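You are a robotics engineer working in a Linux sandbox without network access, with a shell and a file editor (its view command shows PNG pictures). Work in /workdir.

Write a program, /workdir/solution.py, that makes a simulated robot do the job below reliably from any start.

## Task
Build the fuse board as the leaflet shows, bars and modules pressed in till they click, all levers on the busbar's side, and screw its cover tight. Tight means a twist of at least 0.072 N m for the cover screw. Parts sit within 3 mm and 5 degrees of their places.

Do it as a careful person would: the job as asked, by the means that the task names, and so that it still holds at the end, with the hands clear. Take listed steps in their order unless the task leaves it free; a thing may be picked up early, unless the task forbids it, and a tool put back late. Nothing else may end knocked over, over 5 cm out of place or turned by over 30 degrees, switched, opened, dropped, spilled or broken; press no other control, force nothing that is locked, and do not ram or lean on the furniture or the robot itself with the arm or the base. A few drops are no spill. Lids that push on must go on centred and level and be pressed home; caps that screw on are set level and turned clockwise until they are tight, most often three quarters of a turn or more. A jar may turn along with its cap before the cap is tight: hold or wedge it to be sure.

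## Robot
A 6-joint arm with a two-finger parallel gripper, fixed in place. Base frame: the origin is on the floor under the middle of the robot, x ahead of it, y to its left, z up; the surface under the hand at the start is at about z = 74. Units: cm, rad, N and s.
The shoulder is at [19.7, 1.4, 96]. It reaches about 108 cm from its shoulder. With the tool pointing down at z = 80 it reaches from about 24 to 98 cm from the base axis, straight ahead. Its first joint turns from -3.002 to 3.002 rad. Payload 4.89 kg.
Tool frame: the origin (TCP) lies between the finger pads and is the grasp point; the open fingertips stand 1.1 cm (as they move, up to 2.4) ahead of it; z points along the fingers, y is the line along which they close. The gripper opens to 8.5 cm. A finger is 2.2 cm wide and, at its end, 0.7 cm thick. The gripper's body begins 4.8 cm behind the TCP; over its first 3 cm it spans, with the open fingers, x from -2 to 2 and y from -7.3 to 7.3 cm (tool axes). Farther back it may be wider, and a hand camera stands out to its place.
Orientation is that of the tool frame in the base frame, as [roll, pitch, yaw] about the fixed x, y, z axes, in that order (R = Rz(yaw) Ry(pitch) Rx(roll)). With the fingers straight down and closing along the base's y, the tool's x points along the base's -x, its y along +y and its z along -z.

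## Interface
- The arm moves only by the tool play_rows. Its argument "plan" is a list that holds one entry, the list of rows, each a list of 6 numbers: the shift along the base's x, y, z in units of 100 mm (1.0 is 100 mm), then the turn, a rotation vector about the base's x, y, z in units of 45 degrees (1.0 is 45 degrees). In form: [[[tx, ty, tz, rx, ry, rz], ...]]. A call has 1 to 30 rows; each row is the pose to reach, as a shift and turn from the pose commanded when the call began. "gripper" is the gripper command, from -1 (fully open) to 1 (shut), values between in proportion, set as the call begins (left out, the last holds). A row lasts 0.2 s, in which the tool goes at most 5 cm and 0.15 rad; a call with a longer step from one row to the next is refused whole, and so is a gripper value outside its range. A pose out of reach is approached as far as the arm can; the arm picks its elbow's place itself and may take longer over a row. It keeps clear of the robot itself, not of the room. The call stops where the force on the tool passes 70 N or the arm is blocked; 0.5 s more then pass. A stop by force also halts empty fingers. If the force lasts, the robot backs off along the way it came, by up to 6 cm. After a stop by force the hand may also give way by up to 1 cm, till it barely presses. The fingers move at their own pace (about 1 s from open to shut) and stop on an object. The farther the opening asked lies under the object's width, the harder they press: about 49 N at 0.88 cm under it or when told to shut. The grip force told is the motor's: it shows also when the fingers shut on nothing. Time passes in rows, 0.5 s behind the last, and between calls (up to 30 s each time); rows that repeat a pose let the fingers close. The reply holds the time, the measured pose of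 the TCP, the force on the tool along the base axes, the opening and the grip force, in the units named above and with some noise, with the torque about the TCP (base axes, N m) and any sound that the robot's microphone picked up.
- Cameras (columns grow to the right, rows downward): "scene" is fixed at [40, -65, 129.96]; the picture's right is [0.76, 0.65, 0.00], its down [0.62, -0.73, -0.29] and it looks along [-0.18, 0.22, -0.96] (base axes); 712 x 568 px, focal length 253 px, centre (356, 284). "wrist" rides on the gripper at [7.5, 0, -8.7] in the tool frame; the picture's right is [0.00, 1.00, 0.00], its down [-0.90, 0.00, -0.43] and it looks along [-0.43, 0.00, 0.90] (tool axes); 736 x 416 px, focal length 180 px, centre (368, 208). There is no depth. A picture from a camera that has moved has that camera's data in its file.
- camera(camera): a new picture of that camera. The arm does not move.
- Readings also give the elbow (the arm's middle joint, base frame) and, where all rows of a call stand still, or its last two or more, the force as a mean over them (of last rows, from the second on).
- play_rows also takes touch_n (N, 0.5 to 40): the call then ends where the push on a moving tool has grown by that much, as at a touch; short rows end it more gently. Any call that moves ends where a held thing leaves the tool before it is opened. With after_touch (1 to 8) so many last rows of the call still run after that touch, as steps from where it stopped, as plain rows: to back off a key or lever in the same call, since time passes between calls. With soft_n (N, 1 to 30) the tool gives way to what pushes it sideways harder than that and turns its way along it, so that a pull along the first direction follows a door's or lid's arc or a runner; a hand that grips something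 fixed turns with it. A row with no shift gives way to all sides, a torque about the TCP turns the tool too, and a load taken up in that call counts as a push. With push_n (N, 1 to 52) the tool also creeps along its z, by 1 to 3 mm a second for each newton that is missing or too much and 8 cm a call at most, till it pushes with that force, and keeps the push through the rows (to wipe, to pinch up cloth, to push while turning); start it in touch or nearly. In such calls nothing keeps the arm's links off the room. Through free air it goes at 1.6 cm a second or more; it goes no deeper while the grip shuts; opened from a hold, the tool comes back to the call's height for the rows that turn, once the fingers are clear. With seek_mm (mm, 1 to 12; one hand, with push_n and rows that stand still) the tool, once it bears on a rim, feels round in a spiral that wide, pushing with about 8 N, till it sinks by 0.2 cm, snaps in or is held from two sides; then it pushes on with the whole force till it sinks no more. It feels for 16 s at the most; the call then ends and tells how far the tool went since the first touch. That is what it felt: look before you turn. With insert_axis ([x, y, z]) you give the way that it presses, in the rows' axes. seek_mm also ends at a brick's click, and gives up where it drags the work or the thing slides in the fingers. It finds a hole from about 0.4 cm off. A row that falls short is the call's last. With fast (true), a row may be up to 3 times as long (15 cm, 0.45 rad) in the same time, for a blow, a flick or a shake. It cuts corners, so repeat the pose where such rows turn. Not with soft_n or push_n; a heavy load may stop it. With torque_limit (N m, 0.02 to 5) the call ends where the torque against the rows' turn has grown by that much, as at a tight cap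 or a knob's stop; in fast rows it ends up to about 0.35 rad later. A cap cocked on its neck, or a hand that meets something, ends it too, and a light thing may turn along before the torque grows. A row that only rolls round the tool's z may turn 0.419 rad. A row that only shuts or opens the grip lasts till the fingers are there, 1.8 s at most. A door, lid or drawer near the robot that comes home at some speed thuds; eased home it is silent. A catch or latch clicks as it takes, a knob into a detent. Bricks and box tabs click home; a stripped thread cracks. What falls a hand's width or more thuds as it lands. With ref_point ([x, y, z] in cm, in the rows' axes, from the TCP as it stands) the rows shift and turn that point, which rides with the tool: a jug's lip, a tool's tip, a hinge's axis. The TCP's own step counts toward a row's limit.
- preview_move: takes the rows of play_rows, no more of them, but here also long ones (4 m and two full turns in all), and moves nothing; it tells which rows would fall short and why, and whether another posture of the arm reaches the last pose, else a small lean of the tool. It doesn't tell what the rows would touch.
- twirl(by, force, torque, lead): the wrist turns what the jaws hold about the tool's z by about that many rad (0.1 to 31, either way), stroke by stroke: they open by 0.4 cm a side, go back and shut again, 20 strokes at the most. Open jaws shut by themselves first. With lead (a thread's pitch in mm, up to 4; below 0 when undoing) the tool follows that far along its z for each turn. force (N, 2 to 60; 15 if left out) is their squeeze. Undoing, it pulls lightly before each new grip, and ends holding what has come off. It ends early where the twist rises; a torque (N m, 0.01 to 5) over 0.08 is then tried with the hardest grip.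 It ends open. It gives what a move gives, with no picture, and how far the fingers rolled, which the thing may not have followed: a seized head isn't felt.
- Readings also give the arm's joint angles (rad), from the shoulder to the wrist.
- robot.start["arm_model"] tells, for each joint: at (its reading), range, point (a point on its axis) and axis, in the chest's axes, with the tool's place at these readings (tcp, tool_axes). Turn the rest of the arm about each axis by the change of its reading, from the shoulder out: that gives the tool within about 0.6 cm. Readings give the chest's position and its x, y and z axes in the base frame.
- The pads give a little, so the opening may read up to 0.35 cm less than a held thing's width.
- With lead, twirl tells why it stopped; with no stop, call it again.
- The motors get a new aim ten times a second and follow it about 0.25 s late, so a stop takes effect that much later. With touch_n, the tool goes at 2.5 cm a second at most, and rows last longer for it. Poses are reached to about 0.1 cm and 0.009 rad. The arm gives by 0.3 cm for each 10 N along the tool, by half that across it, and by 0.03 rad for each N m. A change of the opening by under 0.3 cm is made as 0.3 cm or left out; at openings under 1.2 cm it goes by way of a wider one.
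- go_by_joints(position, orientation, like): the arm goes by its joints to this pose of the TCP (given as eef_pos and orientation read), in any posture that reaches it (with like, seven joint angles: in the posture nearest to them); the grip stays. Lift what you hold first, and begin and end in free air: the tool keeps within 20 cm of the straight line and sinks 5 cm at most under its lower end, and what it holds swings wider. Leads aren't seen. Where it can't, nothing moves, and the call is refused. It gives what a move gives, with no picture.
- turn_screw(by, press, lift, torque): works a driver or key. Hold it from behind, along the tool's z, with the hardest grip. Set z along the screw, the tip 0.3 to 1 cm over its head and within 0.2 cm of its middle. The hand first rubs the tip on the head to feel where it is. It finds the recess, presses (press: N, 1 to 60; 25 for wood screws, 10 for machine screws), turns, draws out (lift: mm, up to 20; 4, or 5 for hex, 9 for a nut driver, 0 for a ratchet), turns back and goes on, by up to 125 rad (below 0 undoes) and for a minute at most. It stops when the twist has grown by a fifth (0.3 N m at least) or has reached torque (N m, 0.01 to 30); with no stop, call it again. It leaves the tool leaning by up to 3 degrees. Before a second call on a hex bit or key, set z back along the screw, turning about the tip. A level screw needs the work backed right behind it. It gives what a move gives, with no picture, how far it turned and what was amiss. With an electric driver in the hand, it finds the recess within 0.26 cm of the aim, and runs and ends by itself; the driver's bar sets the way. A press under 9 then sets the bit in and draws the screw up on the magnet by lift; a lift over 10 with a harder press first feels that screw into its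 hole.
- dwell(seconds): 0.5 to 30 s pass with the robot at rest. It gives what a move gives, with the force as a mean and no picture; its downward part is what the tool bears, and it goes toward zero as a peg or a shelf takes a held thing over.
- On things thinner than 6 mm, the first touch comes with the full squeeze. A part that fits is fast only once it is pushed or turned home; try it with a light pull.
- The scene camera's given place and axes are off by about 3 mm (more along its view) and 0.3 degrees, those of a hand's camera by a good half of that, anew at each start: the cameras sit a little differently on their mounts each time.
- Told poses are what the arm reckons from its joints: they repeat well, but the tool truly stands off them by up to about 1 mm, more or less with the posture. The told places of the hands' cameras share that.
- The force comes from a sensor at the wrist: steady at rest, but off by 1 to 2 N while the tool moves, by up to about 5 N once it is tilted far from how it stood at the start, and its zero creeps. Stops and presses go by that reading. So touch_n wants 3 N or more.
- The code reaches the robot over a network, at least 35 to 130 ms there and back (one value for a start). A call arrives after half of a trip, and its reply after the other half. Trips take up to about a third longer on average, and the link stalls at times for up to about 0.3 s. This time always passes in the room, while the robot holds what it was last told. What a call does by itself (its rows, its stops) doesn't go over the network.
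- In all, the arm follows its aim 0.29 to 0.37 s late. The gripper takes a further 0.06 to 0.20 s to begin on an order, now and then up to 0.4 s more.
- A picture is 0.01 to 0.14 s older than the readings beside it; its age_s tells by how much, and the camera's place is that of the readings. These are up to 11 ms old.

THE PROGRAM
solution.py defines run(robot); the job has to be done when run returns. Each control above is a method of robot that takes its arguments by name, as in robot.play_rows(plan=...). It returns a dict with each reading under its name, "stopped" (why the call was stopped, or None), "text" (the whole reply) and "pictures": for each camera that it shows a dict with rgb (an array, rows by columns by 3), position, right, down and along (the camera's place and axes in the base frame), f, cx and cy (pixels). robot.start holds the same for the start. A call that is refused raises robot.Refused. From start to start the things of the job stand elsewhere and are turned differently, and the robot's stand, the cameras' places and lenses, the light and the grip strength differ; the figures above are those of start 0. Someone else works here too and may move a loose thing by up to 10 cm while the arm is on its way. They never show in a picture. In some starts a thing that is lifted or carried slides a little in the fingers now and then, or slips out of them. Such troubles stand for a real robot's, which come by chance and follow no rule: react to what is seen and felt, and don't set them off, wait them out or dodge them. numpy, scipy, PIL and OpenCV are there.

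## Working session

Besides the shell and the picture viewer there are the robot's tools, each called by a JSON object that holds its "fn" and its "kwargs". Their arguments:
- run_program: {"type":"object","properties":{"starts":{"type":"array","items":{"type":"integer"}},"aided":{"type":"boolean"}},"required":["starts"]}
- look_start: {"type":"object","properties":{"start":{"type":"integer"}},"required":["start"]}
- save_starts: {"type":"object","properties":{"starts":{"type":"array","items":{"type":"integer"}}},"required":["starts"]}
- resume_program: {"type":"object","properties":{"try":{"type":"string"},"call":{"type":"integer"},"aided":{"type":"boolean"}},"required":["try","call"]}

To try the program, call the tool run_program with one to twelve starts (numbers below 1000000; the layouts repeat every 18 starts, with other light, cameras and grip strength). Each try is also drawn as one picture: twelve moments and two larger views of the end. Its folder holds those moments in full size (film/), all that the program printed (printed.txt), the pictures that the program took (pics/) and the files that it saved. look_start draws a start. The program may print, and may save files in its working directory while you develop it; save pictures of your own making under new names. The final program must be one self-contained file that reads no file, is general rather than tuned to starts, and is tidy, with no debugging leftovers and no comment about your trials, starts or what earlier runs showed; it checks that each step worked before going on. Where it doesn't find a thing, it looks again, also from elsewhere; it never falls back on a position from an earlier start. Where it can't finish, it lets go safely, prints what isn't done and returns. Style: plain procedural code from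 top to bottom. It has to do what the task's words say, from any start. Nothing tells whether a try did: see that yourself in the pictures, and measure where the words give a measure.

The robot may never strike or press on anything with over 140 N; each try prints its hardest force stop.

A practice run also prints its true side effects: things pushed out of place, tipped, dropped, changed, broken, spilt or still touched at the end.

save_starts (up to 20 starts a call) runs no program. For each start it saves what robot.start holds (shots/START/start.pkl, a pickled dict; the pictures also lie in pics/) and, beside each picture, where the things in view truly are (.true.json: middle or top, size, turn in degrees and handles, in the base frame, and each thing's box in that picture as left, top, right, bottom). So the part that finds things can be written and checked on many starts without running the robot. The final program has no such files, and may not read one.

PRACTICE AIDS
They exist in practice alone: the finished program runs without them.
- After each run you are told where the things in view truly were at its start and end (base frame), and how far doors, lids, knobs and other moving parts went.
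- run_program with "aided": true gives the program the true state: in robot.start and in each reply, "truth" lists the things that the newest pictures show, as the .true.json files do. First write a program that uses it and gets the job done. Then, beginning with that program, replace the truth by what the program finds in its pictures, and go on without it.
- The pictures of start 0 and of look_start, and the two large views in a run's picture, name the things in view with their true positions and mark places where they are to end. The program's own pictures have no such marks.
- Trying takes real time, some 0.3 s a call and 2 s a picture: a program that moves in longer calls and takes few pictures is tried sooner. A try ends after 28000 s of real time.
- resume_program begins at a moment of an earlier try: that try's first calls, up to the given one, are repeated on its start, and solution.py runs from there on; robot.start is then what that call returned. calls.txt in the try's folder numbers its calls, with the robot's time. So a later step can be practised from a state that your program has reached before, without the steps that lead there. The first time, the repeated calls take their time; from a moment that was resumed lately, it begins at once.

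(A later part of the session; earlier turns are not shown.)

```bash
cd /workdir && ls && wc -l src/*.py && cat build.sh
```

```text
anys.py
bench_any.py
build.sh
cases.txt
crop.py
dev.py
drops.py
e1.py
e2.py
e3.py
e4.py
e5.py
e6.py
ed.py
exp
f1.py
f2.py
f2m.py
f3.py
f4.py
fitdev.py
found042.pkl
lf.py
lg
log.txt
lr
lt
meas.py
mkres.py
pics
runs
screwmaps.pkl
screwmaps2.pkl
screws.pkl
screwviews.pkl
shots
slips.py
solution.py
src
st1.py
st2.py
st3.py
start0
starts.txt
sumlog.py
t1.py
t10.py
t100.py
t101.py
t102.py
t103.py
t104.py
t105.py
t106.py
t107.py
t108.py
t109.py
t11.py
t110.py
t111.py
t112.py
t113.py
t114.py
t12.py
t13.py
t14.py
t15.py
t16.py
t17.py
t18.py
t19.py
t2.py
t20.py
t21.py
t22.py
t23.py
t24.py
t25.py
t26.py
t27.py
t28.py
t29.py
t3.py
t30.py
t31.py
t32.py
t33.py
t34.py
t35.py
t36.py
t37.py
t38.py
t39.py
t4.py
t40.py
t41.py
t42.py
t43.py
t44.py
t45.py
t46.py
t5.py
t50.py
t51.py
t52.py
t53.py
t54.py
t55.py
t56.py
t57.py
t58.py
t59.py
t6.py
t60.py
t61.py
t62.py
t63.py
t64.py
t65.py
t66.py
t67.py
t68.py
t69.py
t7.py
t70.py
t71.py
t72.py
t73.py
t74.py
t75.py
t76.py
t77.py
t78.py
t79.py
t8.py
t80.py
t81.py
t82.py
t83.sh
t84.py
t85.py
t86.py
t87.py
t88.py
t89.py
t9.py
t90.py
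t91.py
t92.py
t93.py
t94.py
t95.py
t96.py
v
view.py
   144 src/a_head.py
   191 src/b_arm.py
   113 src/c_parts.py
   326 src/d_vision.py
   273 src/e_world.py
   301 src/ee_stray.py
   241 src/f_plan.py
   218 src/g_moves.py
   185 src/h_fit.py
   168 src/i_screw.py
    54 src/z_run.py
  2214 total
#!/bin/bash
# usage: build.sh [extra files]
cd /workdir; cat src/*.py "$@" > solution.py
```

```bash
cd /workdir && cat src/a_head.py src/b_arm.py src/c_parts.py
```

```text
"""Builds the fuse board. Lengths are in cm; poses are 4 x 4 matrices in the base frame."""
from functools import lru_cache
from itertools import takewhile

import cv2
import numpy as np
from numpy.lib.stride_tricks import sliding_window_view
from scipy.ndimage import distance_transform_edt, gaussian_filter1d
from scipy.spatial.transform import Rotation

UP = np.array([0.0, 0.0, 1.0])
AXES = np.eye(3)
NO_BOXES = np.zeros((0, 15))


class Record:
    """A few named values."""

    def __init__(self, **values):
        self.__dict__.update(values)


class Trouble(Exception):
    """A step did not work out."""


arm, world = Record(), Record()


# ---------------------------------------------------------------- geometry

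def pose(turn=AXES, place=(0, 0, 0)):
    T = np.eye(4)
    T[:3, :3], T[:3, 3] = turn, place
    return T


def shift(x=0.0, y=0.0, z=0.0):
    return pose(place=(x, y, z))


def spin(axis, degrees):
    c, s = np.cos(np.radians(degrees)), np.sin(np.radians(degrees))
    i, j = (axis + 1) % 3, (axis + 2) % 3
    T = np.eye(4)
    T[i, i], T[i, j], T[j, i], T[j, j] = c, -s, s, c
    return T


def inverse(T):
    return pose(T[:3, :3].T, -T[:3, :3].T @ T[:3, 3])


def apply(T, points):
    return np.asarray(points, float) @ T[:3, :3].T + T[:3, 3]


def unit(v):
    return np.asarray(v, float) / np.linalg.norm(v)


def rotation_vector(R):
    return Rotation.from_matrix(R).as_rotvec()


def rotation_matrix(v):
    return Rotation.from_rotvec(v).as_matrix()


def degrees_between(A, B):
    return np.degrees(np.linalg.norm(rotation_vector(A[:3, :3] @ B[:3, :3].T)))


def distance(A, B):
    return np.linalg.norm(A[:3, 3] - B[:3, 3])


def raised(T, height):
    return shift(z=height) @ T


def swung(T, centre, degrees):
    """T turned about the upright line through the centre."""
    return pose(place=centre) @ spin(2, degrees) @ pose(place=-centre) @ T


def heading(v):
    return np.degrees(np.arctan2(v[1], v[0]))


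def solids(bounds, T=np.eye(4)):
    """Boxes given by their two corners, as rows of centre, half size and axes, placed at T."""
    bounds = np.asarray(bounds, float).reshape(-1, 2, 3)
    axes = np.tile(T[:3, :3].ravel(), (len(bounds), 1))
    return np.hstack([apply(T, bounds.mean(1)), abs(bounds[:, 1] - bounds[:, 0]) / 2, axes])


def moved(T, boxes):
    axes = T[:3, :3] @ boxes[:, 6:].reshape(-1, 3, 3)
    return np.hstack([apply(T, boxes[:, :3]), boxes[:, 3:6], axes.reshape(-1, 9)])


def extent(boxes):
    """Half size of each box along the base axes."""
    return (abs(boxes[:, 6:].reshape(-1, 3, 3)) * boxes[:, None, 3:6]).sum(2)


def corners_of(boxes):
    signs = np.indices((2, 2, 2)).reshape(3, -1).T * 2 - 1
    return boxes[:, None, :3] + signs * boxes[:, None, 3:6] @ boxes[:, 6:].reshape(-1, 3, 3).transpose(0, 2, 1)


def lowest(boxes):
    return (boxes[:, 2] - extent(boxes)[:, 2]).min()


def gap(A, B, most=3.0):
    """The least distance between two sets of boxes, by separating axes; below 0 where they overlap."""
    if not len(A) or not len(B):
        return most
    apart = abs(A[:, None, :3] - B[None, :, :3]) - extent(A)[:, None] - extent(B)[None]
    i, j = np.nonzero(apart.max(2) < most)
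    if not len(i):
        return most
    a, b = A[i, 6:].reshape(-1, 3, 3), B[j, 6:].reshape(-1, 3, 3)
    ea, eb = a.transpose(0, 2, 1), b.transpose(0, 2, 1)
    axes = np.concatenate([ea, eb, np.cross(ea[:, :, None], eb[:, None]).reshape(-1, 9, 3)], 1)
    length = np.linalg.norm(axes, axis=2)
    room = abs(axes @ (A[i, :3] - B[j, :3])[:, :, None]) - abs(axes @ a) @ A[i, 3:6, None] - abs(axes @ b) @ B[j, 3:6, None]
    room = np.where(length > 0.05, room[:, :, 0] / np.maximum(length, 0.05), -np.inf)
    return min(most, room.max(1).min())


def first_hit(starts, ways, boxes, skin=0.0):
    """For each ray, after how many lengths of its way it enters a box, and which box that is."""
    if not len(boxes):
        return np.full(len(ways), np.inf), np.zeros(len(ways), int)
    axes = boxes[:, 6:].reshape(-1, 3, 3).transpose(0, 2, 1)
    start = (axes @ np.atleast_2d(starts).T - axes @ boxes[:, :3, None]).astype(np.float32)
    pace = 1 / ((axes @ ways.T).astype(np.float32) + np.float32(1e-9))
    middle, spread = -start * pace, (boxes[:, 3:6, None] + skin).astype(np.float32) * abs(pace)
    enter, leave = (middle - spread).max(1), (middle + spread).min(1)
    enter[(enter >= leave) | (leave <= 0)] = np.inf
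    return enter.min(0), enter.argmin(0)

# ---------------------------------------------------------------- the arm and its hand

UPPER_ARM, FOREARM, WRIST_SIDE, WRIST_OUT, TOOL_LENGTH = 42.5, 39.2, 13.4, 10.0, 24.2
JOINT_LOW = np.array([-1.84, -1.6, 0.22, -1.1, 0.22, -2.98])
JOINT_HIGH = np.array([2.9, 1.9, 2.75, 4.7, 2.45, 2.98])
FLIP = np.diag([-1.0, 1.0, -1.0])
FULL_OPENING, NEARLY_SHUT = 8.52, 0.35
PAD = 1.1
SPRING = 0.03
CAMERA = np.array([7.5, 0.0, -8.7])


def joints_for(T):
    """The six joint angles that put the tool at T (one pose or many), the elbow up; the arm is straight where T is too far."""
    x, y, z = np.moveaxis(T[..., :3, 3] - TOOL_LENGTH * T[..., :3, 2] - arm.base, -1, 0)
    out = np.sqrt(np.maximum(x ** 2 + y ** 2 - WRIST_SIDE ** 2, 1.0))
    q1 = np.arctan2(y, x) - np.arctan2(WRIST_SIDE, out)
    R = np.moveaxis(T[..., :3, :3] @ FLIP, (-2, -1), (0, 1))
    ahead, aside = np.cos(q1) * R[0] + np.sin(q1) * R[1], np.cos(q1) * R[1] - np.sin(q1) * R[0]
    pitch, roll, q6 = np.arctan2(ahead[2], R[2, 2]), -np.arcsin(np.clip(aside[2], -1, 1)), -np.arctan2(aside[0], aside[1])
    out, high = out - WRIST_OUT * np.cos(pitch), z + WRIST_OUT * np.sin(pitch)
    q3 = np.arccos(np.clip((out ** 2 + high ** 2 - UPPER_ARM ** 2 - FOREARM ** 2) / (2 * UPPER_ARM * FOREARM), -1, 1))
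    q2 = np.arctan2(out, high) - np.arctan2(FOREARM * np.sin(q3), UPPER_ARM + FOREARM * np.cos(q3))
    return np.stack([q1, q2, q3, q2 + q3 - pitch, np.pi / 2 - roll, q6], -1)


def links_at(q):
    """Frames of the forearm's end, of the wrist's middle and of the tool at these joint angles."""
    d = np.degrees(q)
    forearm = (pose(place=arm.base) @ spin(2, d[0]) @ spin(1, d[1]) @ shift(z=UPPER_ARM)
               @ spin(1, d[2]) @ shift(z=FOREARM))
    wrist = forearm @ spin(1, -d[3]) @ shift(y=WRIST_SIDE)
    return forearm, wrist, wrist @ shift(x=WRIST_OUT) @ spin(0, 90 - d[4]) @ pose(FLIP) @ spin(2, d[5]) @ shift(z=TOOL_LENGTH)


def reachable(T):
    q = joints_for(T)
    return ((q > JOINT_LOW) & (q < JOINT_HIGH)).all(-1)


def strain(T):
    """Grows as the joints near their limits or a posture at which the arm has fallen short, and as the tool leans."""
    q = joints_for(T)
    barred = sum(abs(q - posture).max(-1) < 0.4 for posture in arm.barred)
    return np.exp(-3 * np.minimum(q - JOINT_LOW, JOINT_HIGH - q)).sum(-1) + 5 * barred + 1 + T[..., 2, 2]


def fingertip(opening):
    """How far the fingertips stand ahead of the TCP."""
    return np.sqrt(5.715 ** 2 - ((opening - 1.1) / 2) ** 2) - 3.255


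def pads(opening):
    y, z = opening / 2, fingertip(opening)
    return solids([[(-PAD, s * y, z - 3.75), (PAD, s * (y + 0.7), z)] for s in (-1, 1)])


@lru_cache(maxsize=200)
def hand(opening):
    """The gripper's outline in the tool frame."""
    y, z = opening / 2, fingertip(opening)
    bounds = [[(-2, -4.2, -10.3), (2, 4.2, -7)], [(-2, -2.5, -7), (2, 2.5, -4.8)],
              [(-5.7, -1.8, -13.2), (-3, 1.8, -8.4)], [(3, -0.8, -13.6), (7.5, 0.8, -11)]]
    parts = [pads(opening), solids([(-1.75, -1.8, -3.4), (1.75, 1.8, -0.1)], pose(place=CAMERA) @ spin(1, -25.5))]
    parts += [solids([(-3.9, -1.6, -29), (3.9, 1.6, -10.2)], spin(2, a)) for a in (0, 45, 90, 135)]
    for s in (-1, 1):
        bounds += [[(-0.8, s * y, z - 3.9), (0.8, s * (y + 1.25), z - 0.6)]]
        knuckle, elbow = (y + 2.2, z - 5.0), (5.9 + 0.6 * min(opening / 4, 1), -7.0 - 0.31 * opening)
        for start, end, half_x, half in (((1.3, -7.8), (y + 0.75, z - 4.3), 2.0, 0.6), (knuckle, elbow, 1.3, 0.85),
                                         ((y + 0.8, z - 4.7), knuckle, 1.3, 0.7), ((3.1, -8.4), elbow, 1.0, 0.85)):
            way = np.subtract(end, start) * (s, 1)
            along = shift(0, s * start[0], start[1]) @ spin(0, heading(way))
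            parts.append(solids([(-half_x, -half, -half), (half_x, np.linalg.norm(way) + half, half)], along))
    return np.vstack(parts + [solids(bounds)])


def arm_outline(T):
    forearm, wrist, _ = links_at(joints_for(T))
    return np.vstack([solids([(-4, -5.5, -FOREARM), (4, 7, 4)], forearm), solids([(-5.5, -7, -4), (14, 4, 4)], wrist)])


def tool_down(place, camera_heading):
    """The tool pointing straight down, with its camera on the side given in degrees."""
    return pose(place=place) @ spin(2, camera_heading + 180) @ pose(FLIP)


def note(reply):
    arm.reply = reply
    arm.at = pose(Rotation.from_euler("xyz", reply["orientation"]).as_matrix(), reply["eef_pos"])
    arm.opening = reply["gripper_width"]
    arm.force = np.array(reply.get("mean force", reply["contact_force"]))
    arm.heard += " ".join(line for line in reply["text"].splitlines() if line.startswith("heard"))


def play(poses, **options):
    """Moves the tool through the poses, one to a row. Returns whether it got to the last one."""
    for first in range(0, len(poses), 30):
        part = poses[first:first + 30]
        rows = [np.r_[(T[:3, 3] - arm.aim[:3, 3]) / 10, rotation_vector(T[:3, :3] @ arm.aim[:3, :3].T) / (np.pi / 4)].tolist()
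                for T in part]
        try:
            note(arm.robot.play_rows(plan=[rows], **options))
        except arm.robot.Refused as refusal:
            raise Trouble(f"a move was refused: {refusal}")
        if arm.reply["stopped"] or "out of reach" in arm.reply["text"]:
            arm.aim = arm.at
            if arm.held and "left the tool" in str(arm.reply["stopped"]):
                arm.slipped = True
                check_hold()
            return False
        arm.aim = part[-1]
    return True


def line(A, B, step=4.0):
    way, turn = B[:3, 3] - A[:3, 3], rotation_vector(B[:3, :3] @ A[:3, :3].T)
    count = max(1, int(np.ceil(max(np.linalg.norm(way) / step, np.linalg.norm(turn) / 0.12))))
    return [pose(rotation_matrix(turn * k / count) @ A[:3, :3], A[:3, 3] + way * k / count) for k in range(1, count + 1)]


def glide(T, step=4.0):
    return play(line(arm.aim, T, step) + [T])


def settle(T):
    """Brings the tool to T in free air. The arm moves in steps of 1 mm and half a degree; a greater miss is taken out."""
    for _ in range(3):
        glide(T, 1.0)
        if abs(arm.at - T)[:3, 3].max() < 0.085 and np.degrees(abs(rotation_vector(arm.at[:3, :3] @ T[:3, :3].T))).max() < 0.35:
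            return
        arm.aim = arm.at


def feel(T, newtons=5.0, step=0.4):
    """Moves slowly to T. Returns whether the tool touched something on its way."""
    start = arm.aim[:3, 3]
    if play(line(arm.aim, T, step), touch_n=newtons):
        return False
    if "row's line" in arm.reply["text"]:
        way = unit(T[:3, 3] - start)
        arm.aim = pose(T[:3, :3], start + way * (way @ (arm.at[:3, 3] - start)))
    return True


def set_opening(opening, rows=1):
    play([arm.aim] * rows, gripper=float(np.clip(1 - 2 * opening / FULL_OPENING, -1, 1)))


def grasping_outline():
    """The hand with what it holds, in the tool frame."""
    return np.vstack([hand(arm.opening), arm.load])


def above(T, outline, level):
    """T raised till the outline, given in the tool frame, and the wrist are over the level."""
    return raised(T, max(0.0, level - min(lowest(moved(T, outline)), lowest(arm_outline(T)))))


def hover(T):
    """T raised till the hand and its load pass over everything."""
    return above(T, grasping_outline(), free_level())


def route(A, B):
    """Poses from A up over everything, across by the joints, and down to B."""
    outline, level = grasping_outline(), free_level()
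    tall = np.vstack([NO_BOXES] + [moved(t.pose, t.kind.bulk) for t in world.things if t.kind is LEAFLET])

    def inside(T):
        for _ in range(20):
            if joints_for(T)[2] > JOINT_LOW[2] and gap(np.vstack([moved(T, outline), arm_outline(T)]), tall) >= 3:
                break
            T = shift(*1.5 * unit((arm.base - T[:3, 3]) * (1, 1, 0))) @ T
        return T

    first, last = above(A, outline, level), above(B, outline, level)
    start, end = joints_for(first), joints_for(last)
    count = int(np.ceil(abs(end - start).max() / 0.1))
    corners = [inside(above(links_at(start + (end - start) * k / count)[2], outline, level)) for k in range(1, count)]
    poses = []
    for corner in [first, first] + corners + [last, last, B]:
        poses += line(poses[-1] if poses else A, corner)
    return poses


def travel(T):
    """Takes the tool and its load to T by way of free air."""
    if not play(route(arm.aim, T)):
        arm.barred += [joints_for(T)]
        raise Trouble("the arm was stopped on its way: " + str(arm.reply["stopped"] or "out of reach"))


# ---------------------------------------------------------------- the parts

WOOD, ORANGE, RED, YELLOW, GREEN, BLUE, PALE, DARK, STEEL, DULL, BRASS, HOLE, PLAIN, NOT_WOOD, WARMTH, UNSEEN = range(16)


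def block(colour, x, y, z):
    """A coloured box. Each extent is a half size or a pair of bounds."""
    return colour, np.transpose([(-s, s) if np.isscalar(s) else sorted(s) for s in (x, y, z)])


def decal(colour, x, y, z):
    return block(colour, x, y, (z - 0.04, z + 0.002))


def around(middle, half):
    return middle - half, middle + half


def mirrored(axis, *blocks):
    return list(blocks) + [(colour, np.sort(bounds * (1 - 2 * AXES[axis]), 0)) for colour, bounds in blocks]


def edges_of(colours, bounds, spacing):
    """Points along the edges that show, and the direction of the edge at each."""
    points, ways = [], []
    for low, high in bounds:
        for a, b, c in ((0, 1, 2), (1, 2, 0), (2, 0, 1)):
            if high[a] - low[a] < 0.25:
                continue
            count = max(1, int((high[a] - low[a]) / spacing))
            along = low[a] + (np.arange(count) + 0.5) / count * (high[a] - low[a])
            for u in (low[b], high[b]):
                for v in (low[c], high[c]):
                    on = along[:, None] * AXES[a] + u * AXES[b] + v * AXES[c]
                    probes = on[:, None, None] + 0.03 * np.array([[i * AXES[b] + j * AXES[c]] for i in (-1, 1) for j in (-1, 1)])
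                    inside = ((probes > bounds[:, 0]) & (probes < bounds[:, 1])).all(3)
                    paint = np.where(inside.any(2), colours[::-1][inside[:, :, ::-1].argmax(2)], -1)
                    filled, ordered = (paint >= 0).sum(1), np.sort(paint, 1)
                    shows = (filled % 2 == 1) | ((filled == 2) & (ordered[:, 2] != ordered[:, 3]))
                    points.append(on[shows])
                    ways.append(np.tile(AXES[a], (shows.sum(), 1)))
    return np.vstack(points), np.vstack(ways)


def kind_of(name, blocks, rests, grain=0.25):
    """A kind of thing: how it looks, the room that it takes, and the ways in which it can rest on the bench."""
    colours, bounds = np.array([b[0] for b in blocks]), np.array([b[1] for b in blocks])
    boxes, shown = solids(bounds), colours != UNSEEN
    bulk = boxes[boxes[:, 3:6].min(1) > 0.05]
    middle = (bounds.min((0, 1)) + bounds.max((0, 1))) / 2
    rests = [shift(*-apply(T, middle)[:2], T[2, 3] or -lowest(moved(T, bulk))) @ pose(T[:3, :3]) for T in rests]
    points, ways = edges_of(colours[shown], bounds[shown], 1.2 * grain)
    return Record(name=name, blocks=blocks, boxes=boxes[shown], colours=colours[shown], bulk=bulk, points=points, ways=ways,
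                           middle=middle, radius=np.linalg.norm(bounds.max((0, 1)) - middle), rests=rests, grain=grain, grasps=[])


def module(name, half, colour):
    return kind_of(name, [block(PALE, half, 4.09, (0.48, 4.68)), block(PALE, half, 2.22, (4.68, 7.0)),
                          *mirrored(1, block(PALE, half, (1.82, 4.09), (0, 0.48))),
                          block(colour, half - 0.21, (-1.5, -0.42), (7.0, 7.75)), decal(colour, half - 0.1, (0.2, 0.9), 7.0)],
                   [UPRIGHT, spin(1, 90), spin(1, -90)])


def bar(name, colour):
    """From above, the body shows too little beside the brass for its colour to be seen."""
    heads = [decal(PLAIN, around(0.885 * (k - 3.5), 0.26), 0.26, 2.44) for k in range(8)]
    return kind_of(name, [block(colour, 4.0, 0.6, (0, 1.5)), decal(BRASS, 4.0, 0.6, 1.5), block(BRASS, 3.7, 0.45, (1.5, 2.4)), *heads],
                   [UPRIGHT, spin(0, 90)])


def trough(colour, x, y, half):
    return ([block(colour, around(x, half + 0.22), around(y + s * 0.8, 0.11), (1.6, 3.7)) for s in (-1, 1)]
            + [block(colour, around(x + s * (half + 0.11), 0.11), around(y, 0.69), (1.6, 3.7)) for s in (-1, 1)]
            + [block(colour, around(x, half), around(y, 0.69), (1.6, 3.25))])


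UPRIGHT = np.eye(4)
MARKS = [(GREEN, -7.2, 0.7), (GREEN, -5.4, 0.7), (BLUE, -3.6, 0.7), (BLUE, -1.8, 0.7),
         (ORANGE, 0, 0.7), (ORANGE, 1.8, 0.7), (YELLOW, 4.5, 1.6), (RED, 8.1, 1.6)]
CASE = kind_of("case", [
    block(WOOD, 15, 11.2, (0, 1.3)), block(PALE, 13, 10, (1.3, 1.6)), block(PALE, 13, (-10, -9.73), (1.6, 7.4)),
    block(PALE, 13, (9.73, 10), (1.6, 4.4)), block(PALE, 4.2, (9.73, 10), (4.4, 7.4)), block(PALE, 10, 1.7, (1.6, 3.04)),
    *mirrored(0, block(PALE, (12.73, 13), 9.73, (1.6, 7.4)), block(PALE, (7.8, 13), (9.73, 10), (4.4, 7.4)),
              block(PALE, (10, 10.57), 1.9, (1.6, 4.55)), block(UNSEEN, around(11.7, 0.5), 0.5, (1.6, 7.4))),
    *trough(GREEN, -5.6, 6.6, 4.1), *trough(BLUE, 5.6, 6.6, 4.1), *trough(PALE, -1.8, -6.42, 7.59),
    *[decal(colour, around(x, half), 1.2, 3.04) for colour, x, half in MARKS]], [UPRIGHT], 0.5)
COVER = kind_of("cover", [
    *mirrored(1, block(PALE, 13.42, (2.42, 10.4), (0.8, 1.1)), block(PALE, 10, (2.43, 3.31), (1.1, 2.6)),
              block(PALE, 13.42, (10.15, 10.4), (0, 0.8))),
    *mirrored(0, block(PALE, (10.09, 13.42), 2.42, (0.8, 1.1)), block(PALE, (13.17, 13.42), 10.15, (0, 0.8))),
    decal(YELLOW, 10.05, (-9.32, -6.81), 1.1)], [UPRIGHT], 0.5)
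BUSBAR = kind_of("busbar", [
    block(DARK, 7.5, 0.6, (0, 1.6)), block(ORANGE, 7.2, 0.25, (1.6, 1.9)), block(UNSEEN, 7.5, 0.6, (1.6, 2.6)),
    *[block(ORANGE, around(1.8 * k - 6.3, 0.27), 0.25, (1.9, 2.6)) for k in range(8)]], [UPRIGHT, spin(0, 90), spin(1, 90)])
ENTRY = kind_of("cable entry", [*mirrored(1, block(DARK, 2.3, (0.22, 0.69), (0, 3.4))), block(DARK, 1.71, 0.22, (0.4, 3.4))],
                [UPRIGHT, spin(0, 90)])
BLANK = kind_of("blanking module", [block(PALE, 0.88, 2.22, (0.48, 6.95)), *mirrored(1, block(PLAIN, 0.88, (1.82, 2.22), (0, 0.48)))],
                [UPRIGHT, spin(1, 90)])
EARTH_BAR, NEUTRAL_BAR = bar("earth bar", GREEN), bar("neutral bar", BLUE)
MAIN_SWITCH, LEAKAGE_SWITCH = module("main switch", 1.78, RED), module("earth leakage switch", 1.78, YELLOW)
ORANGE_BREAKER, BLUE_BREAKER, GREEN_BREAKER = (module(name + " lever breaker", 0.88, colour)
                                               for name, colour in (("orange", ORANGE), ("blue", BLUE), ("green", GREEN)))
SCREW = kind_of("screw", [block(STEEL, 0.02, 0.4, 0.155), block(DULL, 0.02, 0.2, (-1.355, -0.155)),
                          block(UNSEEN, 0.4, 0.4, 0.155), block(UNSEEN, 0.2, 0.2, (-1.355, -0.155))],
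                [shift(z=0.42) @ spin(1, 80.5)], 0.15)
DRIVER = kind_of("screwdriver", [
    block(STEEL, 0.02, 0.25, (0, 10.2)), block(YELLOW, 0.02, 1.3, (10.2, 12.7)), block(DARK, 0.02, 1.55, (12.7, 19.2)),
    block(YELLOW, 0.02, 1.4, (19.2, 20.7)), block(UNSEEN, 0.25, 0.25, (0, 10.2)), block(UNSEEN, 1.6, 1.6, (10.2, 20.7))],
    [shift(z=0.535) @ spin(1, 86.9)], 0.32)
SCREW_STAND = kind_of("screw stand", [block(WOOD, 3.7, 1.7, (0, 1.2)), *mirrored(0, decal(HOLE, around(2, 0.25), 0.25, 1.2))], [UPRIGHT])
LEAFLET = kind_of("leaflet", [block(PALE, 21, (0, 33), (-0.4, 0))], [spin(0, 60)], 1.0)
```

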